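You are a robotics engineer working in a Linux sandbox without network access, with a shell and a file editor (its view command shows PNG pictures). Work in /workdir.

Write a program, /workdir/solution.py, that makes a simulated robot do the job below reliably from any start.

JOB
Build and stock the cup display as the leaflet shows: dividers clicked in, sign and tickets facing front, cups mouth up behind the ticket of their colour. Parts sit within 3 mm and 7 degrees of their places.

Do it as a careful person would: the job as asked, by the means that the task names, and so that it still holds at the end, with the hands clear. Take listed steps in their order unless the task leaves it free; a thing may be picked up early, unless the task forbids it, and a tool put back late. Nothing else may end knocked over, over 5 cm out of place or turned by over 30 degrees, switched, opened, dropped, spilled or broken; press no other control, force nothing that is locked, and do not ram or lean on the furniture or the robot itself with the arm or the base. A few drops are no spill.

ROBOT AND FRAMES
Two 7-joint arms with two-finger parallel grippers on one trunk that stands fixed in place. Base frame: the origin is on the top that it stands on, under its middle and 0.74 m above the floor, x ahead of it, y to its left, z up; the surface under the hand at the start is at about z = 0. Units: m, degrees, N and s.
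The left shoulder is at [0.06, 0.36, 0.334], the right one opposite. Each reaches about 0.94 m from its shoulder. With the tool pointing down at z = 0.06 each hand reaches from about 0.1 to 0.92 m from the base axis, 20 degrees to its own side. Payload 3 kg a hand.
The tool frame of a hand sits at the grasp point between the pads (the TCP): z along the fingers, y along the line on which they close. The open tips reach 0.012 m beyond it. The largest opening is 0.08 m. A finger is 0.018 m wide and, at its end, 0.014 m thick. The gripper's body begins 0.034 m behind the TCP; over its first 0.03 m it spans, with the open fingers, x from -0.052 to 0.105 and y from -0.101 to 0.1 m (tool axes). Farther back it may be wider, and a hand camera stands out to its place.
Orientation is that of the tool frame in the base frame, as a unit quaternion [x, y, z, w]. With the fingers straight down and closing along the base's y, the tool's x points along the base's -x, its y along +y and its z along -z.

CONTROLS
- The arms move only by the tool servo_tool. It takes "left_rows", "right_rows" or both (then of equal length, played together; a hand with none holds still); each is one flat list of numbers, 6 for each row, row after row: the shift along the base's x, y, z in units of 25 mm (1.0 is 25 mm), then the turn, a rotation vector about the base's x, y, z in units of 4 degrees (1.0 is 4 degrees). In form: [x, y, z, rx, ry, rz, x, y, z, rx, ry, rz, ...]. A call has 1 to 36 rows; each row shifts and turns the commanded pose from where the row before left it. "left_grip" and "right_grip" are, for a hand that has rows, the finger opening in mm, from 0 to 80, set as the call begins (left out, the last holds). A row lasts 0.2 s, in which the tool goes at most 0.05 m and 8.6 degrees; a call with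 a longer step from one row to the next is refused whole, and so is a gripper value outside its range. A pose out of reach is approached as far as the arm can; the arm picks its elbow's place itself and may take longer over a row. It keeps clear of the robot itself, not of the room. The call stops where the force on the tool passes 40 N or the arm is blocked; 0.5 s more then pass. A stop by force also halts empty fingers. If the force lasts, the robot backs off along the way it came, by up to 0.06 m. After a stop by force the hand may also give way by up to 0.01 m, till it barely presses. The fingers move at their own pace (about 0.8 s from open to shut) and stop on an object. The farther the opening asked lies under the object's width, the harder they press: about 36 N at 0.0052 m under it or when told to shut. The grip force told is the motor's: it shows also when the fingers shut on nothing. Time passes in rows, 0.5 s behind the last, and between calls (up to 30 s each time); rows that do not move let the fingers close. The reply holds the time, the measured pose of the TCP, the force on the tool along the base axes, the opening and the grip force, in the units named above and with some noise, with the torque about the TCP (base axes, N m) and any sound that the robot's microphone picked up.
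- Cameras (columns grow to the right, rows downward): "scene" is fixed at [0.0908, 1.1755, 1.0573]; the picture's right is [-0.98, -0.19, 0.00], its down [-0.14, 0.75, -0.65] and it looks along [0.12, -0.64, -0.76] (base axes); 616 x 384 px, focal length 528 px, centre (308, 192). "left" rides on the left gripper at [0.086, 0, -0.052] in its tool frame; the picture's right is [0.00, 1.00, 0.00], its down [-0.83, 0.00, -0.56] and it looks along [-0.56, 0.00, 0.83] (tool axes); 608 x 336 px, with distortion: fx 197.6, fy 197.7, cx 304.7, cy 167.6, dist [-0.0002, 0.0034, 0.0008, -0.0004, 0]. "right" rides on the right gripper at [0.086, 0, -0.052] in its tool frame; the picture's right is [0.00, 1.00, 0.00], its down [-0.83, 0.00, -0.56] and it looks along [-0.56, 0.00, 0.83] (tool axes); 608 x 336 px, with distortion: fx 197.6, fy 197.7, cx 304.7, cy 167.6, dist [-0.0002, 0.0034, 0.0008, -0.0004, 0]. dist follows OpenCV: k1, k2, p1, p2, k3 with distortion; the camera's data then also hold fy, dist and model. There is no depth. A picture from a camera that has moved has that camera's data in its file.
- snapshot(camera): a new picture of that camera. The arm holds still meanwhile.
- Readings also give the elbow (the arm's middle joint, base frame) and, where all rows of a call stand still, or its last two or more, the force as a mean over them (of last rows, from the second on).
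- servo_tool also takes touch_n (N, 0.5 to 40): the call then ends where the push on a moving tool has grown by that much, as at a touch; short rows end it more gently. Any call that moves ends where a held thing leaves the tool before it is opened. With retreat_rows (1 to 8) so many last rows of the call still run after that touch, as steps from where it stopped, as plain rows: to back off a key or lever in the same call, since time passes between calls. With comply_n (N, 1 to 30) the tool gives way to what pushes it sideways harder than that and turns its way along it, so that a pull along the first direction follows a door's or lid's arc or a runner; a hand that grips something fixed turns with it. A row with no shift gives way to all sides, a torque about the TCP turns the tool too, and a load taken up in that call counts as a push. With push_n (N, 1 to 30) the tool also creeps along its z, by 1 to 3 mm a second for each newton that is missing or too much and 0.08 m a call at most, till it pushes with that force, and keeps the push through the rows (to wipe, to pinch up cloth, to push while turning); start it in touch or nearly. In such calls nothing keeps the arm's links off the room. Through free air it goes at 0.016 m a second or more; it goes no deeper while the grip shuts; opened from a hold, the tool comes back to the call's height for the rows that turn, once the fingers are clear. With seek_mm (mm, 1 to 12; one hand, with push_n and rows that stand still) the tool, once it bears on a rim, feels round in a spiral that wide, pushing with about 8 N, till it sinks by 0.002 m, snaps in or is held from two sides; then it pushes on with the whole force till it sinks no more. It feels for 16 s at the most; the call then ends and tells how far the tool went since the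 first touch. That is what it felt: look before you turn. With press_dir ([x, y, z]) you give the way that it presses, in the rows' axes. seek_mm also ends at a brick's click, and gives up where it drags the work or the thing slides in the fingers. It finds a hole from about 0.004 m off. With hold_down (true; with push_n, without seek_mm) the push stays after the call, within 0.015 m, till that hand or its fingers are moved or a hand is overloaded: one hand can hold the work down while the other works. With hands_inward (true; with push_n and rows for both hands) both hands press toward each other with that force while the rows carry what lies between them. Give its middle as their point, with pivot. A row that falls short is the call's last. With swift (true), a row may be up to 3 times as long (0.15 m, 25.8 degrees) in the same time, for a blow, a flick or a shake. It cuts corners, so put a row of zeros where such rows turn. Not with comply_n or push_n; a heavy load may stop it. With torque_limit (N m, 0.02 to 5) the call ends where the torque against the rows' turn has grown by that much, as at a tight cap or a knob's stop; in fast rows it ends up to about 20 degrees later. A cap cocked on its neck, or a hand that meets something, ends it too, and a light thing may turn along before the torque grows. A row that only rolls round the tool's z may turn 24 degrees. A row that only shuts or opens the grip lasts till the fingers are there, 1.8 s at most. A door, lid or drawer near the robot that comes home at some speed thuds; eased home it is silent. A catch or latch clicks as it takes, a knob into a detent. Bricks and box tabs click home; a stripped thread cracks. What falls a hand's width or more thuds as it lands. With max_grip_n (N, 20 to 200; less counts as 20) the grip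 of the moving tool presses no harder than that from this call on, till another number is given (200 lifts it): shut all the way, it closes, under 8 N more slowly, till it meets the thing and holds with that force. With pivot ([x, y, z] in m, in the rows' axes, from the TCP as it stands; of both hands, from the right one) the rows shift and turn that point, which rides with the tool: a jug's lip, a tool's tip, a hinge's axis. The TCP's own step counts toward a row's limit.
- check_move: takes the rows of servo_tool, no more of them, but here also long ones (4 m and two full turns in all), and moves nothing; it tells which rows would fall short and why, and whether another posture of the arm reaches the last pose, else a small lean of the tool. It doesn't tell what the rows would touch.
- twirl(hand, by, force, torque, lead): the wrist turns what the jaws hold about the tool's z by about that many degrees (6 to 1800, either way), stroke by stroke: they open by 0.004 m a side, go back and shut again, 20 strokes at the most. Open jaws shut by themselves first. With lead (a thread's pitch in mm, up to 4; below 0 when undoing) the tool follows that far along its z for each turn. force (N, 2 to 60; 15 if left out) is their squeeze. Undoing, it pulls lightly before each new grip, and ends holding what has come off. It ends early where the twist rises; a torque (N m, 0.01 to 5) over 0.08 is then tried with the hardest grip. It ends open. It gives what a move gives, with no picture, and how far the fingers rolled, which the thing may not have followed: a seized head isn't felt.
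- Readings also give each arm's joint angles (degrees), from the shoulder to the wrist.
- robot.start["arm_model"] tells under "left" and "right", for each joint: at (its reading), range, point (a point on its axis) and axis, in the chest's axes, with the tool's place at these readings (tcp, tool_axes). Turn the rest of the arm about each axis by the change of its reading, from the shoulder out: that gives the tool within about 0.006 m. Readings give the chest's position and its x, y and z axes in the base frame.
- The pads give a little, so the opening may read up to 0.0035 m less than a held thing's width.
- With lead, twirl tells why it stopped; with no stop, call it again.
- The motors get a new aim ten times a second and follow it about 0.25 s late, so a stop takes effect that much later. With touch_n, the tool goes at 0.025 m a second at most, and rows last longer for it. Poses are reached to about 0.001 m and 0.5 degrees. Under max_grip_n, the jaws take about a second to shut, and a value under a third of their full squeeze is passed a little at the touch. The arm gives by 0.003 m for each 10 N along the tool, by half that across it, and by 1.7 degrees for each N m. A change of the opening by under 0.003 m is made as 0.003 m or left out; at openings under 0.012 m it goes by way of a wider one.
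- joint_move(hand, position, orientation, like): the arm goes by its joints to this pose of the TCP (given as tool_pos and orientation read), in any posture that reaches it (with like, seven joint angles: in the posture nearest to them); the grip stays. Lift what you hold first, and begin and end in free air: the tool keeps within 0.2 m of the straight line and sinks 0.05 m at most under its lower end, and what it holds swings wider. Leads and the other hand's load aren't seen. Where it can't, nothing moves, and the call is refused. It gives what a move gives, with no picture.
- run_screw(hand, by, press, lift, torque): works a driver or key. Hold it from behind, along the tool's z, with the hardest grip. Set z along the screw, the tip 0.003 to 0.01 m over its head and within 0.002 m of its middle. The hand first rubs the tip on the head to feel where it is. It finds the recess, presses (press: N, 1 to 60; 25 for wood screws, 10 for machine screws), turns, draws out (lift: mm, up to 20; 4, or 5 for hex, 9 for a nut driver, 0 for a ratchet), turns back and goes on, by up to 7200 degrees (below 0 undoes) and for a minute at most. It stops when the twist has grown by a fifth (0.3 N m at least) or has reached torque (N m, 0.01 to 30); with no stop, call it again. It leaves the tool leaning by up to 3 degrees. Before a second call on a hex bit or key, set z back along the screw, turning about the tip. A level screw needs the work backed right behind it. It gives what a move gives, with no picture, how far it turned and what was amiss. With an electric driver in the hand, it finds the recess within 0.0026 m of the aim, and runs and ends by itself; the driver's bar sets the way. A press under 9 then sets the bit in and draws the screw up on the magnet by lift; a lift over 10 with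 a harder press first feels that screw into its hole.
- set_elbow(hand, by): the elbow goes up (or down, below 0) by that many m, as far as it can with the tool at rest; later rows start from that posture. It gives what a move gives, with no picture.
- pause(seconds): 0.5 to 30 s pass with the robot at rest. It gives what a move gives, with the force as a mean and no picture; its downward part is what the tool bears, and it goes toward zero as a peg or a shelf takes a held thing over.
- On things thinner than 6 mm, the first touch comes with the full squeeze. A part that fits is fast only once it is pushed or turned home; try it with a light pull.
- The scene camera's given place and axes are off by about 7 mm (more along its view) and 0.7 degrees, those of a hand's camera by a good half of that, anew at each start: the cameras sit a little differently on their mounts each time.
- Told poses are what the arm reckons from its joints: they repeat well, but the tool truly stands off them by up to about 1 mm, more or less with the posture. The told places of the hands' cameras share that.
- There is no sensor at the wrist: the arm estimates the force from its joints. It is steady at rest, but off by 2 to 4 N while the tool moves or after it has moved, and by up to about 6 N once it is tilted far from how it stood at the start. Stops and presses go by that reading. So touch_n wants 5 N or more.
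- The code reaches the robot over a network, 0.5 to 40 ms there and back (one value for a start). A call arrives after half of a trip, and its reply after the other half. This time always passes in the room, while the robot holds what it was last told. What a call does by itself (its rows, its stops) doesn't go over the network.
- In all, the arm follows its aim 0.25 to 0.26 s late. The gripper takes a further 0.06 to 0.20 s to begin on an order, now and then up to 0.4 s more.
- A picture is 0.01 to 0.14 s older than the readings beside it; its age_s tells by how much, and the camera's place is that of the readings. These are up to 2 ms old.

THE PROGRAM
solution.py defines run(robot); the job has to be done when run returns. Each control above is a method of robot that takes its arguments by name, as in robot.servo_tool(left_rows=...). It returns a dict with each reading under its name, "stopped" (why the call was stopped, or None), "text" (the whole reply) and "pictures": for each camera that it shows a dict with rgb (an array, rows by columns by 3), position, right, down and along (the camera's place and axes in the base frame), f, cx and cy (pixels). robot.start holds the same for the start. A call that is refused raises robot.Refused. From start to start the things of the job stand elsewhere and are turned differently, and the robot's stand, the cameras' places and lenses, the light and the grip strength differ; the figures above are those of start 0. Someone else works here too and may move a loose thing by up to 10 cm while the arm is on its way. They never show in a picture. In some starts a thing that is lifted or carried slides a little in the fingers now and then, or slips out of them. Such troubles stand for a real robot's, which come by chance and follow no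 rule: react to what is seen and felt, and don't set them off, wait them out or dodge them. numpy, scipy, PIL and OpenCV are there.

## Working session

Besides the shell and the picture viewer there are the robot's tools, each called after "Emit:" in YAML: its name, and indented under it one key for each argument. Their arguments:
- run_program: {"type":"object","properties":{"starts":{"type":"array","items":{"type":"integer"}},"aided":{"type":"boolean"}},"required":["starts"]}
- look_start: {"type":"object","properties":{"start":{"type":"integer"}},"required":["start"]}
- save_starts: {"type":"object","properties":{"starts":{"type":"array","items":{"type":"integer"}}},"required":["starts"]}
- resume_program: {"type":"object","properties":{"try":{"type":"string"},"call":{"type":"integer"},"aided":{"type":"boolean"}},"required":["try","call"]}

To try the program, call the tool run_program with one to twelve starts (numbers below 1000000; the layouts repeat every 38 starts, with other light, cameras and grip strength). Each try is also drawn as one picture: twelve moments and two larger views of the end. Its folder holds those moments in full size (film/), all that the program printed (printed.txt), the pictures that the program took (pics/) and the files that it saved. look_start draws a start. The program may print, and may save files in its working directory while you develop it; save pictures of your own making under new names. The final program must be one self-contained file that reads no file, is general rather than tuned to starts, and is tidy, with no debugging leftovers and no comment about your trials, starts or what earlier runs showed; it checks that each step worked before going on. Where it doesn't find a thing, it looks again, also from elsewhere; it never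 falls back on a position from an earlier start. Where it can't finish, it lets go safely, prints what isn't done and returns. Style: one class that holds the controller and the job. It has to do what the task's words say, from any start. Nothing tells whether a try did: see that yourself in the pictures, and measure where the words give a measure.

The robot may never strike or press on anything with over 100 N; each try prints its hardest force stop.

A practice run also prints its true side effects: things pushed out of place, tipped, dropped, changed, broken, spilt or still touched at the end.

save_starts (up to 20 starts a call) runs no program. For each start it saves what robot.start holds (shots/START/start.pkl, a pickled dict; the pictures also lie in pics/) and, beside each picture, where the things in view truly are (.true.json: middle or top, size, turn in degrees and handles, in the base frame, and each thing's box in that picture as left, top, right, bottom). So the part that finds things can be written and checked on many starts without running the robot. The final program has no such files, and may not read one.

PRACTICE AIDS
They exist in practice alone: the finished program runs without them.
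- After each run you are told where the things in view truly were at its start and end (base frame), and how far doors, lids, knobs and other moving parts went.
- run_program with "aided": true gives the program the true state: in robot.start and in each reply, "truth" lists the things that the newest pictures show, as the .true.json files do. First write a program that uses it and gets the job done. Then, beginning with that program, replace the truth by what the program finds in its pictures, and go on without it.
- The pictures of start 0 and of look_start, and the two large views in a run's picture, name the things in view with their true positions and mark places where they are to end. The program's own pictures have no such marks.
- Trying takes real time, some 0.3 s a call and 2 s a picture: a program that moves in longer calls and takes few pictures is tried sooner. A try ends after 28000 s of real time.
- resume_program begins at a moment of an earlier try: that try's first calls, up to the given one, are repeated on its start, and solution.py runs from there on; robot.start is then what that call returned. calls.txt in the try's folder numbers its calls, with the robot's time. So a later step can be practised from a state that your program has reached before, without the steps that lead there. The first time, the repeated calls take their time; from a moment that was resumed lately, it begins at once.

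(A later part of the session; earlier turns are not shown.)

```bash
cd /workdir; cat src/c_grasp.py; cat src/b_model.py
```

```text
# ---------------------------------------------------------------- grasps

def grasp(pose, width, spare, cost, sides=(1, -1), drop=0.0, release=8 * MM, force=200, shut=0.0):
    """A tool pose in the part's frame. Either of `sides` may lead into a slot, to be let go `drop` above its seat."""
    return SimpleNamespace(pose=pose, width=width, opening=width + spare, release=width + release,
                           cost=cost, sides=sides, drop=drop, force=force, shut=shut)


def usable(kind, holds):
    """The grasps in which the gripper's body keeps off the part, cheapest first."""
    body = solids_of(thing(kind, np.eye(4)))
    return sorted((hold for hold in holds
                   if solid_gaps(apply(hold.pose, BODY_SPHERES[:, :3]), BODY_SPHERES[:, 3], body).min() > 4 * MM),
                  key=lambda hold: hold.cost)


@functools.cache
def grasps_from_above(kind):
    """Grasps of an upright part. Long parts are taken near one end, so that they do not pivot on their leading corner."""
    length, thickness, height = SIZE[kind]
    found = []
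    if kind == "cup":
        for lean, heading, depth, flip in itertools.product((0, 15, -15, 30, -30), range(15, 360, 30), (7, 0), (0, 180)):
            wall = turn("z", heading) @ shift(0, 27 * MM, height / 2 - 1 * MM) @ turn("x", -8) @ shift(z=-depth * MM)
            pose = wall @ turn("y", lean) @ turn("z", flip) @ DOWN
            found.append(grasp(pose, 3 * MM, 10 * MM, abs(lean) / 25 + 0.8 * (depth < 7), release=10 * MM, force=20))
        return usable(kind, found)
    depths = {"divider": (9, 2), "stop": (7,), "ticket": (5,), "sign": (15,)}[kind]
    offsets = {"divider": (25, 15, 40), "sign": (70, 55)}.get(kind, (0, 12))
    for lean, offset, side, depth, spare, flip in itertools.product(
            (0, 12, -12, 24, -24, 36, -36), offsets, (1, -1), depths, (16, 9), (0, 180)):
        if offset or side > 0:
            pose = shift(side * offset * MM, 0, height / 2 - depth * MM) @ turn("y", lean) @ turn("z", flip)
            cost = abs(lean) / 40 + 0.6 * offsets.index(offset) + 0.8 * (depth < depths[0]) + 0.5 * (spare < 16)
            found.append(grasp(pose @ DOWN, thickness, spare * MM, cost, (side,) if offsets[0] else (1, -1)))
    if kind in ("stop", "ticket"):
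        for lean, offset, above, spare, flip in itertools.product(
                (0, 10, -10, 15, -15, 20, -20, 25, -25, 30, -30, 35, -35), (0, 4, -4), (-1, 2.5), (12, 2), (90, -90)):
            pose = shift(0, offset * MM, height / 2 + above * MM) @ turn("x", lean) @ turn("z", flip)
            cost = 0.4 + abs(lean) / 40 + abs(offset) / 8 + 0.5 * (above > 0) + 0.2 * (spare < 12)
            found.append(grasp(pose @ DOWN, length, spare * MM, cost, drop=6 * MM, release=3 * MM, force=30))
    return usable(kind, found)


def grasps_when_fallen(item):
    """Grasps of a flat part that lies on its face, by two edges, level with the lower. One that leans lets the part swing."""
    length, thickness, height = SIZE[item.kind]
    ways = [(2, offset * MM * X) for offset in (0, 15, -15, 30, -30, 42, -42) if abs(offset) * MM < length / 2 - 9 * MM]
    ways += [(0, offset * MM * UP) for offset in (0, 9, -9) if length < 0.07]
    found = []
    for (axis, spot), lean, spare, flip in itertools.product(ways, (0, 10, -10), (14, 7), (0, 180)):
        width, slope = SIZE[item.kind][axis], abs(item.pose[2, axis])
        x, y, z = apply(item.pose, spot)
        z += 14.5 * MM * np.cos(np.radians(lean)) + 9 * MM * np.sin(np.radians(abs(lean)))
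        z -= max(REST_HEIGHT[item.kind], slope * width / 2)
        tool = planar(x, y, yaw_of(item.pose) + 90 * (axis == 0), z) @ turn("y", lean) @ turn("z", flip) @ DOWN
        if slope < 0.42:
            found.append(grasp(inverse(item.pose) @ tool, width, spare * MM, 50 * norm(spot) + 3 * bool(lean) + (spare < 14)))
    return usable(item.kind, found)


def grasps_when_tipped(cup):
    """Grasps of a cup on its side, round its body or by its ends. Shut fingers would crush it, so they squeeze only a little."""
    x, y, z = cup.pose[:3, 2]
    level, found = inverse(cup.pose) @ frame(cup.pose[:3, 3]) @ turn("z", np.degrees(np.arctan2(y, x))), []
    for along, above, lean, spare, flip in itertools.product((-6, -17, 6), (2, 8), (0, 15, -15), (16, 8), (0, 180)):
        width = (50.4 + 0.27 * along) * MM
        pose = shift(z=along * MM) @ level @ turn("y", lean) @ shift(z=above * MM) @ turn("z", flip)
        cost = abs(along + 6) / 20 + 0.5 * (above > 2) + abs(lean) / 30 + 0.5 * (spare < 16)
        found.append(grasp(pose @ DOWN, width, spare * MM, cost, force=20, shut=width - 6 * MM))
    for lean, spare, flip in itertools.product((0, 25, -25), (16, 8), (90, -90)):
        pose = level @ turn("y", -np.degrees(np.arcsin(z))) @ turn("x", lean) @ shift(z=21 * MM) @ turn("z", flip)
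        found.append(grasp(pose @ DOWN, 0.06, spare * MM, 2 + abs(lean) / 50 + 0.5 * (spare < 16), force=20, shut=0.053))
    return usable("cup", found)


def fingertip_on(end, hold):
    """The tool pose, turned as in the grasp, at which one shut finger rests on the middle of a divider's top."""
    axes = (end @ hold.pose)[:3, :3]
    tip = (np.clip(-0.05 * axes[2, 0], -9 * MM, 9 * MM), 7 * MM, 12 * MM)
    return frame(apply(end, SIZE["divider"] / 2 * UP) - axes @ tip, axes)


def alike(kind, pose):
    """The poses in which a part looks the same."""
    return [pose @ turn("z", angle) for angle in range(0, 360, 30)] if kind == "cup" else [pose]


def upright(item):
    return item.pose[2, 2] > 0.7


@functools.cache
def grasps_in_the_air(kind):
    """Grasps of a part that the other hand holds. It may have swung there, so the wider the fingers open the better."""
    openings = (0.024,) if kind == "cup" else (0.078, 0.062, 0.048, 0.034)
    found = [SimpleNamespace(**{**vars(hold), "opening": opening, "cost": hold.cost + 30 * (0.078 - opening)})
             for hold in grasps_from_above(kind) for opening in openings
             if opening > hold.width + 20 * MM and hold.opening > hold.width + 9.5 * MM]
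    return sorted(found, key=lambda hold: hold.cost)


def hands_apart(first, second):
    """Whether one hand can come to its grasp and the other can leave its own without their touching."""
    def swept(hold, opening, backs):
        spheres = hand_spheres(opening)
        spheres[:len(BODY_SPHERES), 3] += 5 * MM
        return (np.vstack([apply(hold.pose @ shift(z=-back), spheres[:, :3]) for back in backs]),
                np.tile(spheres[:, 3], len(backs)))

    backs = (0, 0.015, 0.035)
    return min(sphere_gaps(*swept(first, first.width, (0,)), *swept(second, second.opening, backs)),
               sphere_gaps(*swept(first, first.opening, backs), *swept(second, second.width, (0,)))) > 5 * MM


def meeting_poses(giver, first, second, y):
    """Poses of a part in the air at which both tools point down and toward each other: low and near y to begin with."""
    giving, taking = first.pose[:3, 2], second.pose[:3, 2]
    toward = (0, -1 if giver == "left" else 1, 0)
    facing = Rotation.align_vectors([toward, (0, 0, -1)], [unit(giving - taking), unit(giving + taking + 1e-3)])[0]
    spots = [(np.clip(y, -0.25, 0.25), 0.17), (np.clip(y, -0.15, 0.15), 0.24), (0, 0.36)]
    for (y, z), swing, heading in itertools.product(spots, (20, -10, 50), (0, 30, -30)):
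        yield planar(0.38, y, heading, z) @ turn("y", -swing) @ frame(rotation=facing.as_matrix())

# ---------------------------------------------------------------- the room and the kit

TABLE = solid(shift(0.4, 0, -0.5), (2, 2, 0.5))
WALLS = [solid(shift(1.33, 0, 0), (0.5, 2, 2)), solid(shift(-0.95, 0, 0), (0.5, 2, 2)),
         solid(shift(0, 1.5, 0), (2, 0.45, 2)), solid(shift(0, -1.5, 0), (2, 0.45, 2))]
BENCH, WITHIN_REACH = ((0.05, -0.6), (0.66, 0.9)), np.array([0.38, 0, 0])
NOT_YET_SEEN = [solid(shift(0.4, 0, 0), (2, 2, 0.16)), solid(shift(1.08, 0, 0), (0.5, 2, 0.28))]
LOW_THINGS = solid(shift(0.4, 0, 0), (2, 2, 0.055))
# The arms' feet and the mast between them, with the berth that the arms keep from them.
ROBOT_SOLIDS = np.array(
    [post(0.06, y, -0.1, 0.16, 0.104) for y in (-0.36, 0.36)]
    + [solid(shift(-0.03, y, 0), (0.09, 0.12, 0.145), 0.03) for y in (-0.36, 0.36)]
    + [post(0, 0, -0.1, 0.07, 0.053), solid(shift(-0.016, 0, 0.087), (0.099, 0.032, 0.023)),
       solid(shift(0, 0, 0.1) @ turn("y", -12.5) @ shift(z=0.5), (0.03, 0.03, 0.5), 0.03)])
ARM_MARGIN = 0.015
TRAVEL_MARGIN = 0.015

SIZE = {"divider": np.array([140, 4, 46]) * MM, "stop": np.array([52, 5, 50]) * MM,
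        "ticket": np.array([52, 5, 36]) * MM, "sign": np.array([220, 4, 150]) * MM,
        "cup": np.array([58, 58, 60]) * MM}
SEAT, SLOT_DEPTH = 6 * MM, 13 * MM
LANES = {"red": 70 * MM, "yellow": 0.0, "green": -70 * MM}
DIVIDER_ROWS = np.array([-105, -35, 35, 105]) * MM
SLOT_ROW = {"ticket": -98 * MM, "stop": -76 * MM, "sign": 81 * MM}
CUP_ROWS = (-35 * MM, 35 * MM)
KIT = {"divider": 4, "stop": 3, "ticket": 3, "cup": 6, "sign": 1}
RACK_SLOTS = {kind: [shift(x * MM, y * MM, 5 * MM + SIZE[kind][2] / 2) for x in (-68, 0, 68)]
              for kind, y in (("ticket", 24), ("stop", -24))}
LIFT = {"divider": 0.07, "stop": 0.06, "ticket": 0.06, "cup": 0.08, "sign": 0.08}
REST_HEIGHT = {"divider": 4 * MM, "stop": 2.5 * MM, "ticket": 2.5 * MM}
CUP_ON_ITS_SIDE = shift(z=24.3 * MM) @ turn("y", 82.3)
USUAL_TILTS = {"divider": (7, 25), "stop": (18,), "ticket": (18,), "cup": (35,), "sign": (4,)}
BACK_OFF = 0.07
ENTRY_PITCH = {"divider": 6.5, "stop": 6.5, "ticket": 6.5, "sign": 4.5}
RIM_TOUCH = {"divider": 8 * MM, "stop": 4 * MM, "ticket": 4 * MM, "sign": 4 * MM}
PROBES = np.array([0, 1.2, -1.2, 2.4, -2.4, 0.6, -0.6, 1.8, -1.8]) * MM
WAGS = np.array([0, 1.4, -1.4, 2.4, -2.4]) * MM
TOLERANCE = {"cup": 1.9 * MM, "ticket": 5 * MM, "sign": 2.6 * MM}
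ATTEMPTS = 8

# What each kind of thing fills, as boxes in its own frame: centre, half size and rounding in mm.
SHAPES = {
    "divider": [((0, 0, 0), (70, 2, 23), 0), ((0, 0, -17), (70, 6, 6), 0)],
    "stop": [((0, 0, 0), (26, 2.5, 25), 0)],
    "ticket": [((0, 0, 0), (26, 2.5, 18), 0)],
    "sign": [((0, 0, 0), (110, 2, 75), 0)],
    "cup": [((0, 0, 0), (29, 29, 30), 29)],
    "tray": [((0, 0, 3), (75, 123, 3), 0), ((-88.5, 0, 10), (18.5, 123, 10), 0),
             ((81.5, 0, 10), (11.5, 123, 10), 0)],
    "rack": [((0, 0, 9), (104, 42, 9), 0)],
    "holder": [((0, 0, 9), (121, 25, 9), 0)],
}


def thing(kind, pose, colour=None, stand=None):
    return SimpleNamespace(kind=kind, pose=pose, colour=colour, place=None, stand=stand, home=pose, inspected=False)


def places_in(tray):
    """Where the leaflet puts each part, in the order of its steps."""
    spots = [("divider", None, 0, y, 0) for y in DIVIDER_ROWS]
    spots += [("stop", None, SLOT_ROW["stop"], y, 90) for y in LANES.values()]
    spots += [("ticket", colour, SLOT_ROW["ticket"], y, 90) for colour, y in LANES.items()]
    spots += [("cup", colour, x, y, 0) for x in CUP_ROWS for colour, y in LANES.items()]
    spots += [("sign", None, SLOT_ROW["sign"], 0, 90)]
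    return [SimpleNamespace(kind=kind, colour=colour, lane=y, slotted=kind != "cup", item=None,
                            pose=tray @ planar(x, y, yaw, SEAT + SIZE[kind][2] / 2))
            for kind, colour, x, y, yaw in spots]


def pitched(kind, side, along, across, sink, pitch, wag=0.0):
    """A part's pose in the frame of its place, one lower corner leading and `sink` below the slot's lip."""
    corner = SIZE[kind] / 2 * (side, 0, -1)
    return (frame(corner + (side * along, across, SLOT_DEPTH)) @ turn("y", side * pitch)
            @ shift(z=-sink) @ turn("z", np.degrees(wag / SIZE[kind][0])) @ frame(-corner))


def slot_offsets(kind, side, pose):
    """The `along`, `across` and `sink` of a pitched pose."""
    corner = SIZE[kind] / 2 * (side, 0, -1)
    offset = apply(pose, corner) - corner
    sink = (SLOT_DEPTH - offset[2]) / pose[2, 2]
    crossing = offset + sink * pose[:3, 2]
    return side * crossing[0], crossing[1], sink


def solids_of(item):
    return [solid(item.pose @ frame(np.array(centre) * MM), np.array(half) * MM, rounding * MM)
            for centre, half, rounding in SHAPES[item.kind]]


def leaflet_solid(foot):
    return solid(foot @ turn("x", 28) @ shift(0, -0.08, 0.155), (0.22, 0.085, 0.16))


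def part_spheres(kind, pose):
    """Spheres that fill a part."""
    if kind == "rack":
        grid = [(x, y, 0.012) for x in np.linspace(-0.095, 0.095, 15) for y in (-0.033, 0.033)]
        return np.c_[apply(pose, grid), np.full(len(grid), 0.011)]
    if kind == "cup":
        return np.c_[apply(pose, [(0, 0, -0.006), (0, 0, 0.012)]), (0.03, 0.032)]
    length, _, height = SIZE[kind] / 2 - 5 * MM
    xs, zs = (np.linspace(-half, half, int(half / 0.011) + 2) for half in (length, height))
    grid = [(x, 0, z) for x in xs for z in zs]
    return np.c_[apply(pose, grid), np.full(len(grid), 7 * MM)]


CAMERA = shift(0.086, 0, -0.052) @ turn("y", -34.2) @ turn("z", 90)
```

```bash
cd /workdir; cat src/e_motion.py; cat probe.py; cat dev.py; cat lg.sh
```

```text
class CupDisplay:
    """The controller and the job."""

    def __init__(self, robot):
        self.robot = robot
        self.now = robot.start
        self.aim = {hand: self.tool(hand) for hand in HANDS}
        self.load = dict.fromkeys(HANDS)
        self.mounts = dict.fromkeys(HANDS, CAMERA)
        self.tray = self.rack = self.at_work = None
        self.things, self.lost, self.leads, self.places, self.shunned, self.known = [], [], [], [], [], {}
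        self.snapped, self.just_looked, self.last_goal, self.berth = False, False, None, 0.0
        self.fixtures = [TABLE, *WALLS, *NOT_YET_SEEN]
        self.random = np.random.default_rng(0)

    # ------------------------------------------------------------ readings

    def tool(self, hand):
        return frame(self.now[f"{hand}_tool_pos"], Rotation.from_quat(self.now[f"{hand}_orientation"]).as_matrix())

    def joints(self, hand):
        return np.radians(READING_SIGN * np.array(self.now[f"{hand}_joint angles"]) + READING_ZERO)

    def opening(self, hand):
        return self.now[f"{hand}_width"]

    # ------------------------------------------------------------ short straight moves

    def servo(self, hand, *poses, pace=0.03, rest=0, opening=None, **options):
        """Leads the tool through the poses at `pace` metres a row. False if it was stopped on the way."""
        rows, last = [], self.aim[hand]
        for pose in poses:
            move, spin = step_between(last, pose)
            count = int(np.ceil(max(norm(move) / pace, norm(spin) / min(8, 400 * pace), 1)))
            rows += [np.r_[move / 0.025, spin / 4] / count] * count
            last = pose
        rows += [np.zeros(6)] * rest
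        if opening is not None:
            options[f"{hand}_grip"] = float(np.clip(opening / MM, 0, 80))
        for first in range(0, len(rows), 36):
            options[f"{hand}_rows"] = np.concatenate(rows[first:first + 36]).tolist()
            self.now = self.robot.servo_tool(**options)
            self.snapped |= any(line.startswith("heard") and "snap" in line for line in self.now["text"].splitlines())
            if self.now["stopped"] or "out of reach" in self.now["text"]:
                self.berth = min(self.berth + 2 * MM * ("robot's body" in self.now["text"]), 8 * MM)
                self.aim[hand] = self.tool(hand)
                return False
        self.aim[hand] = self.tool(hand) if "push_n" in options else last
        return True

    def set_opening(self, hand, opening, **options):
        """Moves the fingers and waits for them. A small change, which they would leave out, goes by way of a wider one."""
        if 0 < opening < 0.07 and 0.5 * MM < abs(self.opening(hand) - opening) < 3.5 * MM and not self.load[hand]:
            self.set_opening(hand, opening + 8 * MM)
        self.servo(hand, rest=1, opening=opening, **options)
        for _ in range(4):
            before = self.opening(hand)
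            if opening > 0 and abs(before - opening) < 1.5 * MM:
                return
            self.servo(hand, rest=1)
            if abs(self.opening(hand) - before) < 0.3 * MM:
                return

    # ------------------------------------------------------------ keeping clear

    def solids(self, without=()):
        held = [load.item for load in self.load.values() if load]
        standing = [item for item in self.things if not any(item is other for other in (*without, *held))]
        stray_sign = [post(*spot, 0, 0.17, 0.125) for kind, spot in self.leads if kind == "sign"]
        return self.fixtures + stray_sign + [row for item in standing for row in solids_of(item)]

    def on_tool(self, hand):
        load = self.load[hand]
        spheres = hand_spheres(self.opening(hand))
        return np.vstack([spheres, part_spheres(load.item.kind, load.pose)]) if load else spheres

    def slack(self, hand, joints, on_tool, solids, margin, other_joints=None):
        """How much more room each posture has than it needs."""
        centres, radii = arm_spheres(hand, joints, on_tool)
        other = OTHER[hand]
        others, other_radii = arm_spheres(
            other, self.joints(other) if other_joints is None else other_joints, self.on_tool(other))
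        low, high = centres.min((0, 1)) - 0.16, centres.max((0, 1)) + 0.16
        near = ((others[0] > low) & (others[0] < high)).all(1)
        shoulder, forearm, riding = slice(0, 10), slice(22, 28), slice(len(LINK_SPHERES), None)
        margins = np.r_[np.full(len(LINK_SPHERES), ARM_MARGIN), np.full(len(on_tool), margin)]
        free, sizes = centres[:, 10:], radii[10:]
        return np.min([
            (solid_gaps(free, sizes, solids) - margins[10:]).min(1),
            solid_gaps(free, sizes, ROBOT_SOLIDS).min(1) - self.berth,
            sphere_gaps(centres, radii, others[0, near], other_radii[near]) - ARM_MARGIN,
            sphere_gaps(centres[:, 22:], radii[22:], centres[:, shoulder], radii[shoulder]) - ARM_MARGIN,
            sphere_gaps(centres[:, riding], radii[riding], centres[:, forearm], radii[forearm]) - ARM_MARGIN], 0)

    def posture_for(self, hand, poses, on_tool, solids, margin, other_joints=None):
        """The easiest posture at the last pose from which the tool can go straight along the poses."""
        joints = postures(hand, poses[0])
        joints = joints[(limit_gap(joints) > 0.05) & (joints[:, 3] < -0.7)]
        cost = (0.25 * joints[:, 2] ** 2 + 0.15 * joints[:, 4] ** 2 + 2 * np.exp(-limit_gap(joints) / 0.15)
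                + 0.15 * np.abs(joints - self.joints(hand)) @ JOINT_LEVER)
        order = np.argsort(cost)
        for batch in (order[:8:2], order[8::max(1, len(order) // 24)]):
            kept, price = joints[batch], cost[batch]
            for index, pose in enumerate(poses):
                if len(kept) and index:
                    kept, arrived = follow(hand, kept, pose)
                    good = arrived & (limit_gap(kept) > 0.04) & (kept[:, 3] < -0.65)
                    kept, price = kept[good], price[good]
                if len(kept):
                    slack = self.slack(hand, kept, on_tool, solids, margin, other_joints)
                    kept, price = kept[slack > 0], (price + 0.3 * np.exp(-np.abs(slack) / 0.005))[slack > 0]
            if len(kept):
                return SimpleNamespace(joints=kept[price.argmin()], cost=price.min())
        return None

    # ------------------------------------------------------------ long moves

    def route(self, hand, goal, direct=False):
        """Postures that lead to the goal through free air. A direct one is sought with the tool near the straight line."""
        start, on_tool, solids = self.joints(hand), self.on_tool(hand), self.solids() + [LOW_THINGS]
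        ends = np.array([start, goal])
        tight = np.minimum(self.slack(hand, ends, on_tool, solids, TRAVEL_MARGIN), 0) - 2 * MM

        def length(a, b):
            return np.abs(a - b) @ JOINT_LEVER

        def roomy(joints):
            needed = np.minimum((tight + 0.05 * length(joints[:, None], ends)).min(1), 0)
            return self.slack(hand, joints, on_tool, solids, TRAVEL_MARGIN) >= needed

        def advance(origin, target):
            """The last free posture on the straight way to the target."""
            way = np.linspace(origin, target, int(length(origin, target) / 0.03) + 2)
            for first in range(1, len(way), 16):
                free = roomy(way[first:first + 16])
                if not free.all():
                    return way[max(first + free.argmin() - 2, 0)]
            return target

        def grow(tree, target):
            """Extends a tree of ways toward the target and returns the new way."""
            nearest = tree[length(np.array([way[-1] for way in tree]), target).argmin()]
            end = advance(nearest[-1], target)
            if length(end, nearest[-1]) < 1e-6:
                return nearest
            middle = (nearest[-1] + end) / 2
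            tree += [nearest + [middle], nearest + [middle, end]]
            return tree[-1]

        def straightened(way):
            last = next(k for k in range(len(way) - 1, 0, -1) if k == 1 or advance(way[0], way[k]) is way[k]
                        and not (direct and detour(hand, [way[0], way[k]]) > detour(hand, way[:k + 1])))
            return [way[last]] + (straightened(way[last:]) if last < len(way) - 1 else [])

        trees = [[start]], [[goal]]
        for attempt in range(1 if direct else 0, 500):
            side = attempt % 2
            if attempt == 0:
                target = start
            elif direct and attempt < 40:
                share = self.random.uniform(0.2, 0.8)
                target = start + share * (goal - start) + self.random.normal(0, 0.1 + attempt / 100, 7)
                via = shift(self.random.uniform(0, 0.1), 0, self.random.uniform(0, 0.1))
                via[:3, 3] += (1 - share, share) @ link_frames(hand, ends)[1][:, -1]
                target = follow(hand, target, frame(via[:3, 3], tool_pose(hand, target)[:3, :3]), 8)[0][0]
            elif attempt < 7:
                rise = shift(0.02 * ((attempt - 1) // 2), 0, 0.07 * ((attempt + 1) // 2))
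                target = follow(hand, ends[side], rise @ tool_pose(hand, ends[side]), 6)[0][0]
            else:
                blend = self.random.dirichlet((0.5, 0.5, 0.5)) @ [start, goal, RAISED]
                target = blend + self.random.normal(0, min(0.2 + attempt / 150, 0.9), 7)
            way = grow(trees[side], np.clip(target, JOINT_LOW + 0.04, JOINT_HIGH - 0.04) if attempt else start)
            back = grow(trees[1 - side], way[-1])
            if length(way[-1], back[-1]) < 1e-6:
                whole = way + back[-2::-1]
                return straightened(whole[::-1] if side else whole)
        raise RuntimeError(f"no free way for the {hand} arm")

    def short_route(self, hand, goal):
        """Of several routes, the one that keeps a load nearest to the straight line, and so low over the bench."""
        start, routes = self.joints(hand), [self.route(hand, goal)]
        with contextlib.suppress(RuntimeError):
            while self.load[hand] and len(routes) < 12 and detour(hand, [start, *routes[-1]]) > 0.1 + 0.01 * len(routes):
                routes.append(self.route(hand, goal, len(routes)))
        return min(routes, key=lambda way: detour(hand, [start, *way]))

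    def joint_step(self, hand, start, goal):
        """One straight move in the joints, cut in two where it would swing wide or is refused."""
        pose = tool_pose(hand, goal)
        track = tool_track(hand, [start, goal])
        if (norm(track - np.linspace(track[0], track[-1], len(track))).max() < 0.12
                and track[:, 2].min() > min(track[0, 2], track[-1, 2]) - 0.03):
            with contextlib.suppress(self.robot.Refused):
                self.now = self.robot.joint_move(
                    hand=hand, position=pose[:3, 3].tolist(),
                    orientation=Rotation.from_matrix(pose[:3, :3]).as_quat().tolist(),
                    like=((np.degrees(goal) - READING_ZERO) * READING_SIGN).tolist())
                return self.check_arrival(hand, pose)
        if np.abs(goal - start).max() < 0.15:
            self.servo(hand, pose)
            return self.check_arrival(hand, pose)
        self.joint_step(hand, start, (start + goal) / 2)
        self.joint_step(hand, (start + goal) / 2, goal)

    def check_arrival(self, hand, pose):
        arrived = not self.now["stopped"] and norm(self.tool(hand)[:3, 3] - pose[:3, 3]) < 4 * MM
        self.aim[hand] = pose if arrived else self.tool(hand)
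        if not arrived:
            self.check_load(hand)
            raise RuntimeError(f"the {hand} arm was stopped on its way")

    def travel(self, hand, goal):
        self.last_goal = hand, tool_pose(hand, goal)
        if np.abs(goal - self.joints(hand)).max() > 0.02:
            for joints in self.short_route(hand, goal):
                self.joint_step(hand, self.joints(hand), joints)

    def park(self, hand):
        if np.abs(RAISED - self.joints(hand)).max() > 0.1:
            self.travel(hand, RAISED)

    def go_to(self, hand, pose):
        """Takes the tool to a pose in free air. False if no posture reaches it."""
        on_tool = self.on_tool(hand) if self.load[hand] else hand_spheres(0.08)
        found = self.posture_for(hand, [pose], on_tool, self.solids() + [LOW_THINGS], TRAVEL_MARGIN, RAISED)
        if found:
            self.park(OTHER[hand])
            try:
                self.travel(hand, found.joints)
            except RuntimeError:
                return False
        return bool(found)
SEEN={}; LIMIT=2500
_look=CupDisplay.look
def look(s,h):
    class R:
        def __getattr__(_,n): return getattr(robot,n)
        def snapshot(_,camera):
            r=robot.snapshot(camera=camera); LAST['keys']=list(r); s.truth=truth_things(truth_of(r))
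            for t in truth_of(r): SEEN[(t['name'],tuple(t['centre']))]=t
            return r
    robot,s.robot=s.robot,R()
    try: v=_look(s,h)
    finally: s.robot=robot
    META.append(dict(h=h,opening=v.opening,pose=v.pose.tolist(),tool=v.tool.tolist(),tag=getattr(s,'tag',''),load=s.load[h] and (s.load[h].item.kind,s.load[h].item.colour,s.load[h].pose.tolist()),
                     things=[(t.kind,t.colour,t.pose.tolist(),bool(t.place)) for t in s.things],truth=[(t.kind,t.colour,t.pose.tolist(),t.raw) for t in s.truth]))
    return v
META=[]; LAST={}
def print(*a):
    LAST['said']=a[0]; log('SAY',*a)
def dump():
    import json; json.dump(META,open('meta.json','w'))
def nearest(seen,item,pos):
    c=[t for t in seen if t.kind==item.kind and t.colour==item.colour]
    return min(c,key=lambda t:norm(t.pose[:3,3]-pos),default=None)
def err(seen,item,P=None):
    P=item.pose if P is None else P; t=nearest(seen,item,P[:3,3])
    if not t or norm(t.pose[:3,3]-P[:3,3])>.03: return None,'?'
    d=P[:3,:3].T@(t.pose[:3,3]-P[:3,3]); return norm(d),f"{mm(d).tolist()} y{(yaw_of(t.pose)-yaw_of(P)+90)%180-90 if item.kind!='cup' else 0:.0f} t{t.raw[1]}".replace(', ',',')
def wrap(name,after,before=None):
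    old=getattr(CupDisplay,name)
    def f(s,*a,**k):
        s.tag=name; b=before and before(s,*a); r=old(s,*a,**k); s.result,s.before=r,b; after(s,*a); return r
    setattr(CupDisplay,name,f)
_support=support
def support(*a):
    LAST['share']=r=_support(*a); return r
def after_survey(s):
    T=truth_things(SEEN.values()); E=[err(T,t) for t in s.things if t.kind in KIT]
    log('SURVEY tray',mm(s.tray.pose[:2,3]),'%.2f'%yaw_of(s.tray.pose),'missing',s.missing(),'maxerr',mm(max([e for e,_ in E if e is not None] or [0])),'unmatched',sum(e is None for e,_ in E),'fixtures',len(s.fixtures),'lying',sum(t.kind=='divider' and not upright(t) for t in s.things),f"{s.now['time_s']:.0f}s {_time.time()-T0:.0f}r")
def after_again(s,h,item): log('  seen',item.kind,err(s.truth,item)[1],'share %.2f'%LAST['share'][0])
def after_placed(s,h,item):
    if item.kind in('divider','stop'): s.look(h)
    e,t=err(s.truth,item,s.before); log('  placed',item.kind,t,'fit',mm((inverse(s.before)@item.pose)[:3,3]),'share %.2f'%LAST['share'][0],s.result,'BAD' if e and e>.0027 else ''); dump()
CupDisplay.look=look
wrap('survey',after_survey); wrap('look_again',after_again); wrap('check_placed',after_placed,lambda s,h,item:item.pose)
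_rec=CupDisplay.recover
def recover(s):
    log(f"  RECOVER {s.now['time_s']:.0f}s",LAST.get('said'),(s.now['stopped'] or '')[:90],[(h[0],mm(s.tool(h)[:3,3]),mm(s.opening(h))) for h in HANDS if s.tool(h)[2,3]<.4]); s.tag='recover'; SEEN.clear(); old=list(s.things)
    try: _rec(s)
    finally: dump()
    for t in truth_things(SEEN.values()):
        e=min((norm(o.pose[:3,3]-t.pose[:3,3]) for o in old if o.kind==t.kind),default=1)
        if e>.004: log('    truth',t.kind,t.colour,mm(t.pose[:3,3]),t.raw,'off',mm(e),'now',mm(min((norm(o.pose[:3,3]-t.pose[:3,3]) for o in s.things if o.kind==t.kind),default=1)))
    log('    missing',s.missing())
CupDisplay.recover=recover
def after_review(s):
    T=truth_things(SEEN.values()); log('REVIEW',[(p.kind[0],err(T,p.item,p.pose)[1]) for p in s.places if p.item and (err(T,p.item,p.pose)[0] or 0)>.002],'open',len(s.open_places('cup')),'seen',sum(err(T,p.item,p.pose)[0] is not None for p in s.places if p.item)); dump()
wrap('review_cups',after_review,lambda s:SEEN.clear())
_feel=CupDisplay.feel
def feel(s,h,goal):
    c,s.ctx=getattr(s,'ctx',None),None; s.quiet=[]
    try: r=_feel(s,h,goal)
    finally: q,s.quiet,s.ctx=s.quiet,None,c
    if c:
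        end,side=c; L=s.load[h]; log('    feel',r,mm(slot_offsets(L.item.kind,side,inverse(end)@s.tool(h)@L.pose)),q)
    else: log('    feel',r,'left',mm(s.tool(h)[2,3]-goal[2,3]),q)
    return r
CupDisplay.feel=feel
_servo=CupDisplay.servo
def servo(s,h,*poses,**k):
    z=s.tool(h)[2,3]; sn=s.snapped; r=_servo(s,h,*poses,**k); heard=[e for e in extra(s) if 'heard' in e]
    if getattr(s,'quiet',None) is not None:
        if k.get('rest'): s.quiet.append((float(mm(z-s.tool(h)[2,3])),round(s.now[h+'_ft_force'][2])))
        if heard: s.quiet.append(heard)
    elif getattr(s,'tag','')=='click_in' and k.get('rest')==2: log('    press',mm(s.tool(h)[2,3]),np.round(s.now[h+'_ft_force']).astype(int),heard or '')
    elif getattr(s,'ctx',None) and k.get('touch_n')==5:
        end,side=s.ctx; L=s.load[h]; log('    along',r,mm(slot_offsets(L.item.kind,side,inverse(end)@s.tool(h)@L.pose)))
    elif s.now['stopped'] or extra(s) or 'push_n' in k: show(s,h,'  !')
    return r
CupDisplay.servo=servo
_insert=CupDisplay.insert
def insert(s,hand,end,side):
    s.ctx=(end,side); p=s.load[hand].pose; L=s.load[hand]
    try: return _insert(s,hand,end,side)
    finally:
        s.ctx=None; d=(inverse(p)@L.pose)[2,3]
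        if abs(d)>.002: log('    SLID',mm(d))
CupDisplay.insert=insert
wrap('click_in',lambda *a:None)
_co=CupDisplay.carry_out
def carry_out(s,p):
    if s.now['time_s']>LIMIT: raise SystemExit(LAST['keys'])
    log(f"[{s.now['time_s']:.0f}s {_time.time()-T0:.0f}r]",desc(p)); return _co(s,p)
CupDisplay.carry_out=carry_out
_sweep=CupDisplay.sweep
def sweep(s,p):
    log(f"[{s.now['time_s']:.0f}s {_time.time()-T0:.0f}r] SWEEP",p.item.kind,mm(p.item.pose[:3,3]),p.item.pose[:3,2].round(2),p.hand,mm(p.step)); return _sweep(s,p)
CupDisplay.sweep=sweep
_ft=CupDisplay.follow_tray
def follow_tray(s,v):
    p=s.tray.pose; _ft(s,v)
    if s.tray.pose is not p: log('    TRAY',mm(p[:2,3]),'->',mm(s.tray.pose[:2,3]),'%.1f'%yaw_of(s.tray.pose))
CupDisplay.follow_tray=follow_tray
def run(robot):
    s=CupDisplay(robot); LAST['s']=s
    try:
        s.run()
    except BaseException: log('CRASH',_tb.format_exc()[-700:])
    dump(); log('end',s.now['time_s'],round(_time.time()-T0),'placed',sum(bool(p.item) for p in s.places))
_fs=fallen_sightings
def fallen_sightings(views,name,spot,radius):
    r=_fs(views,name,spot,radius)
    log('     ','far' if radius>.1 else 'close',name,len(views),mm(spot).round(),[(mm(f.pose[:3,3]).round().astype(int).tolist(),int(np.degrees(np.arccos(np.clip(f.pose[2,2],-1,1)))),round(float(f.merit),2)) for f in r[:1]])
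    for m in META[-len(views):] if views else []: m['fall']=(name,list(spot),radius,len(META)); m['raw']=list(SEEN.values())
    return r


# ======== development only
import time as _time, pickle as _pickle, traceback as _tb
np.set_printoptions(suppress=True,linewidth=200)
_LOG=None
def log(*a):
    global _LOG
    if _LOG is None: _LOG=open('log.txt','w')
    _LOG.write(' '.join(str(x) for x in a)+'\n'); _LOG.flush()
def mm(v): return (np.asarray(v)*1000).round(1)
def extra(s): return [l[:90] for l in s.now['text'].split('\n') if not l.startswith(('left_','right_','time_s','chest','left joints','right joints','stop'))]
def show(s,h,tag=''):
    d,r=step_between(s.aim[h],s.tool(h))
    log(tag,h[0],mm(s.tool(h)[:3,3]),'e',mm(d),r.round(1),'F',np.round(s.now[h+'_ft_force']).astype(int),'w',mm(s.opening(h)),(s.now['stopped'] or '')[:110],extra(s) or '')
def truth_of(reply):
    T=reply.get('truth',[]); return T['things'] if isinstance(T,dict) else T
def truth_things(T):
    out=[]
    for t in T:
        n=t['name'];c=t['centre'];col=next((k for k in LANES if k in n),None); it=None
        if 'divider' in n: it=thing('divider',planar(c[0],c[1],t['yaw']+90,c[2])@turn('x',t['tilt']*(t['tilt']>45)))
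        elif 'front stop' in n: it=thing('stop',planar(c[0],c[1],t['yaw']+180,c[2]))
        elif 'price ticket' in n: it=thing('ticket',planar(c[0],c[1],t['yaw']+180,c[2]),col)
        elif n=='header sign': it=thing('sign',planar(c[0],c[1],t['yaw']+180,c[2]))
        elif n.startswith('small') and n.endswith('cup'): it=thing('cup',planar(c[0],c[1],0,c[2]),col)
        if it: it.raw=(t['yaw'],t['tilt']); out.append(it)
    return out
def hdesc(h):
    h=SimpleNamespace(**vars(h))
    z=h.pose[:3,2]
    return f"w{h.width*1000:.0f} lean{np.degrees(np.arccos(min(1,-z[2]))):.0f} at{mm(h.pose[:3,3]).astype(int).tolist()} op{h.opening*1000:.0f}".replace(', ',',')
def desc(p):
    if not p: return None
    return f"{p.item.kind} {p.item.colour or ''} {mm(p.item.pose[:2,3])} {p.hand[0]} {hdesc(p.hold)}"+(f" -> {hdesc(p.leave.hold)}" if p.meeting else '')+f" to {mm(p.leave.end[:2,3])} side{p.leave.side} c{p.cost:.1f}"
def camera_pose(position,azimuth,lean):
    return frame(position)@turn('z',azimuth)@turn('y',34-lean)@DOWN@shift(*-CAMERA[:3,3])
def trace():
    "log every low servo call"
    old=CupDisplay.servo
    def servo(s,hand,*poses,**k):
        r=old(s,hand,*poses,**k); c=getattr(s,'ctx',None)
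        if c:
            end,side=c; L=s.load[hand]; P=inverse(end)@s.tool(hand)@L.pose
            log('   ',mm(slot_offsets(L.item.kind,side,P)),'rot',Rotation.from_matrix(P[:3,:3]).as_rotvec(degrees=True).round(1),'F',(end[:3,:3].T@s.now[hand+'_ft_force']).round().astype(int),'w',mm(s.opening(hand)),'seek' if 'seek_mm' in k else '',(s.now['stopped'] or '')[29:60],[e for e in extra(s) if 'heard' in e] or '')
        elif s.now['stopped'] or extra(s): show(s,hand,'  !')
        return r
    CupDisplay.servo=servo
    ins=CupDisplay.insert
    def insert(s,hand,end,side):
        s.ctx=(end,side)
        try: return ins(s,hand,end,side)
        finally: s.ctx=None
    CupDisplay.insert=insert
    co=CupDisplay.carry_out
    def carry_out(s,p):
        log(f"[{s.now['time_s']:.0f}s {_time.time()-T0:.0f}r]",desc(p)); return co(s,p)
    CupDisplay.carry_out=carry_out
T0=_time.time()
def complete(things):
    "fill in the rack, the holder and cards missing from the truth"
    t=next((t for t in things if t.kind=='ticket'),None)
    if t is None: return things
    R=t.pose@shift(-{'green':1,'red':0,'yellow':-1}[t.colour]*.068,-.024); R[2,3]=0
    new=[thing('ticket',R@shift(k*.068,.024,.023),c) for c,k in (('green',1),('red',0),('yellow',-1))]+[thing('stop',R@shift(k*.068,-.024,.03)) for k in (1,0,-1)]
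    keep=[]
    for t in things+new:
        if not any(o.kind==t.kind and norm(o.pose[:3,3]-t.pose[:3,3])<.006 for o in keep): keep.append(t)
    keep.append(thing('rack',R))
    for t in keep:
        if t.kind in('stop','ticket') and np.abs(apply(inverse(R),t.pose[:3,3])[:2]).tolist()<[.08,.03] and abs(apply(inverse(R),t.pose[:3,3])[1])<.03: t.stand=keep[-1]
    for t in things:
        if t.kind=='sign': H=t.pose.copy(); H[2,3]=0; keep.append(thing('holder',H)); break
    return keep
#!/bin/bash
for d in "$@"; do echo "== $d"; grep -E "SLIP|SWEEP|TRAY|CRASH|BAD|truth|^end|^\[|SAY|^  ! .*(push|thud)|missing \[.+\]" runs/$d/log.txt | grep -v "SAY.*slipped\|thud" | sed 's/ None//; s/  */ /g; s/\. / /g; s/\.\]/]/g; s/SAY Setback://' | cut -c1-${W:-110}; done
```

```bash
cd /workdir; grep -n "" runs/062_start126/log.txt | sed -n 1,200p | cut -c1-220 | awk 'NR<=60'; ls runs/062_start126 runs/062_start126/film
```

```text
1:SURVEY tray [302.2  30.2] 0.03 missing [] maxerr 0.9 unmatched 1 fixtures 83 lying 2 84s 265r
2:[84s 266r] divider  [258.7 202.4] r w4 lean0 at[25,0,14] op20 to [302.2 -74.8] side1 c1.2
3:  seen divider [0.0,-1.1,-0.0] y0 t0 share 0.73
4:    feel True [ 9.1 -0.2  1.4] [(0.3, 5)]
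5:    feel False [-3.4 -0.7  4.1] []
6:    along False [ 0.7 -0.5  4.1]
7:    feel True [ 0.7  0.4 10.5] [(0.2, 5)]
8:    feel True left 5.9 [(0.1, 6)]
9:    press 65.5 [-1 -1 14] 
10:    press 64.5 [-4 -2 18] ['heard: snap']
11:  placed divider [-0.2,-0.2,0.0] y-0 t0 fit [0. 0. 0.] share 0.73 True 
12:[173s 345r] divider  [275.5 257.8] r w4 lean0 at[25,0,14] op20 to [302.2  -4.8] side1 c0.8
13:  seen divider [0.3,-0.4,0.0] y0 t0 share 0.72
14:    feel True [9.3 0.  1.7] [(0.2, 5)]
15:    feel False [-4.3 -0.3  3.7] []
16:    along False [ 1.1 -0.4  4.1]
17:    feel True [ 0.8 -0.  10.4] [(2.3, 0), (0.1, 6)]
18:    feel True left 6.0 [(0.2, 6)]
19:    press 65.3 [ 0 -1 13] 
20:    press 64.6 [-4 -7 19] ['heard: snap']
21:  placed divider [-0.2,-0.2,0.0] y-0 t0 fit [0. 0. 0.] share 0.72 True 
22:[232s 428r] divider  [291.8 296.1] r w46 lean96 at[0,-10,-1] op60 -> w4 lean24 at[40,0,14] op78 to [302.1  65.2] side1 c0.9
23:  seen divider [-0.1,-0.0,0.0] y-0 t96 share 0.85
24:    feel True left 4.1 [(0.1, 3)]
25:    feel True [8.6 0.4 1. ] [(0.0, 8)]
26:    feel False [-3.  -0.9  4.5] []
27:    along False [ 0.4 -0.7  4.8]
28:    feel True [ 0.3  0.4 10.5] [(0.3, 6)]
29:    feel True left 5.6 [(0.2, 6)]
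30:    press 67.9 [-3  0 16] 
31:    press 67.0 [-4  1 19] ['heard: snap']
32:  placed divider [-0.1,-0.2,0.0] y-0 t0 fit [0. 0. 0.] share 0.85 True 
33:[315s 541r] divider  [212.2 375.5] r w46 lean96 at[-30,-10,-1] op60 -> w4 lean0 at[40,0,21] op62 to [302.1 135.2] side1 c3.4
34:  seen divider ? share 0.80
35:    feel True left 4.2 [(0.1, 3)]
36:  ! l [419.2 155.9 275.1] e [0. 0. 0.] [0. 0. 0.] F [-1  2 -1] w 62.2 stopped in row 15 (left hand): the force on the tool changed by as much as was asked; the commanded pose now l 
37:SAY Setback: the left hand missed the divider in the other hand.
38:  RECOVER 357s Setback: the left hand missed the divider in the other hand.  [('r', array([350. , 156.8, 234.3]), np.float64(44.9))]
39:    feel False left 2.9 []
40:      close divider 2 [211. 376.] [([211, 376, 4], 96, 0.86)]
41:    missing []
42:[414s 655r] divider  [210.7 375.9] r w46 lean96 at[-30,-10,-1] op60 -> w4 lean0 at[40,0,21] op62 to [302.1 135.2] side1 c3.5
43:  seen divider ? share 0.80
44:    feel True left 4.1 [(0.1, 5)]
45:  ! l [419.2 155.  273. ] e [0. 0. 0.] [0. 0. 0.] F [-1  1 -1] w 61.9 stopped in row 14 (left hand): the force on the tool changed by as much as was asked; the commanded pose now l 
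46:SAY Setback: the left hand missed the divider in the other hand.
47:  RECOVER 460s Setback: the left hand missed the divider in the other hand.  [('r', array([349.5, 156.6, 233.6]), np.float64(44.9))]
48:    feel False left 3.2 []
49:      close divider 2 [210. 376.] [([210, 376, 4], 96, 0.91)]
50:    missing []
51:[510s 764r] divider  [210.  376.4] r w46 lean96 at[-30,-10,-1] op60 -> w4 lean0 at[40,0,21] op62 to [302.1 135.2] side1 c3.6
52:  seen divider ? share 0.80
53:    feel True left 4.2 [(0.1, 2)]
54:  ! l [418.6 155.8 274.3] e [0. 0. 0.] [0. 0. 0.] F [-1  2 -1] w 61.9 stopped in row 14 (left hand): the force on the tool changed by as much as was asked; the commanded pose now l 
55:SAY Setback: the left hand missed the divider in the other hand.
56:  RECOVER 560s Setback: the left hand missed the divider in the other hand.  [('r', array([349.6, 156.6, 234.4]), np.float64(44.9))]
57:    feel False left 3.6 []
58:      close divider 2 [211. 377.] [([210, 377, 4], 96, 0.86)]
59:    missing []
60:[618s 888r] divider  [210.  376.7] r w46 lean96 at[-30,-10,-1] op60 -> w4 lean0 at[40,0,21] op62 to [302.1 135.2] side1 c3.5
runs/062_start126:
calls.txt
film
film.png
log.txt
meta.json
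pics
printed.txt
solution.py

runs/062_start126/film:
00_0s.png
01_43s.png
02_79s.png
03_163s.png
04_252s.png
05_397s.png
06_549s.png
07_751s.png
08_923s.png
09_1140s.png
10_1339s.png
11_1635s.png
```

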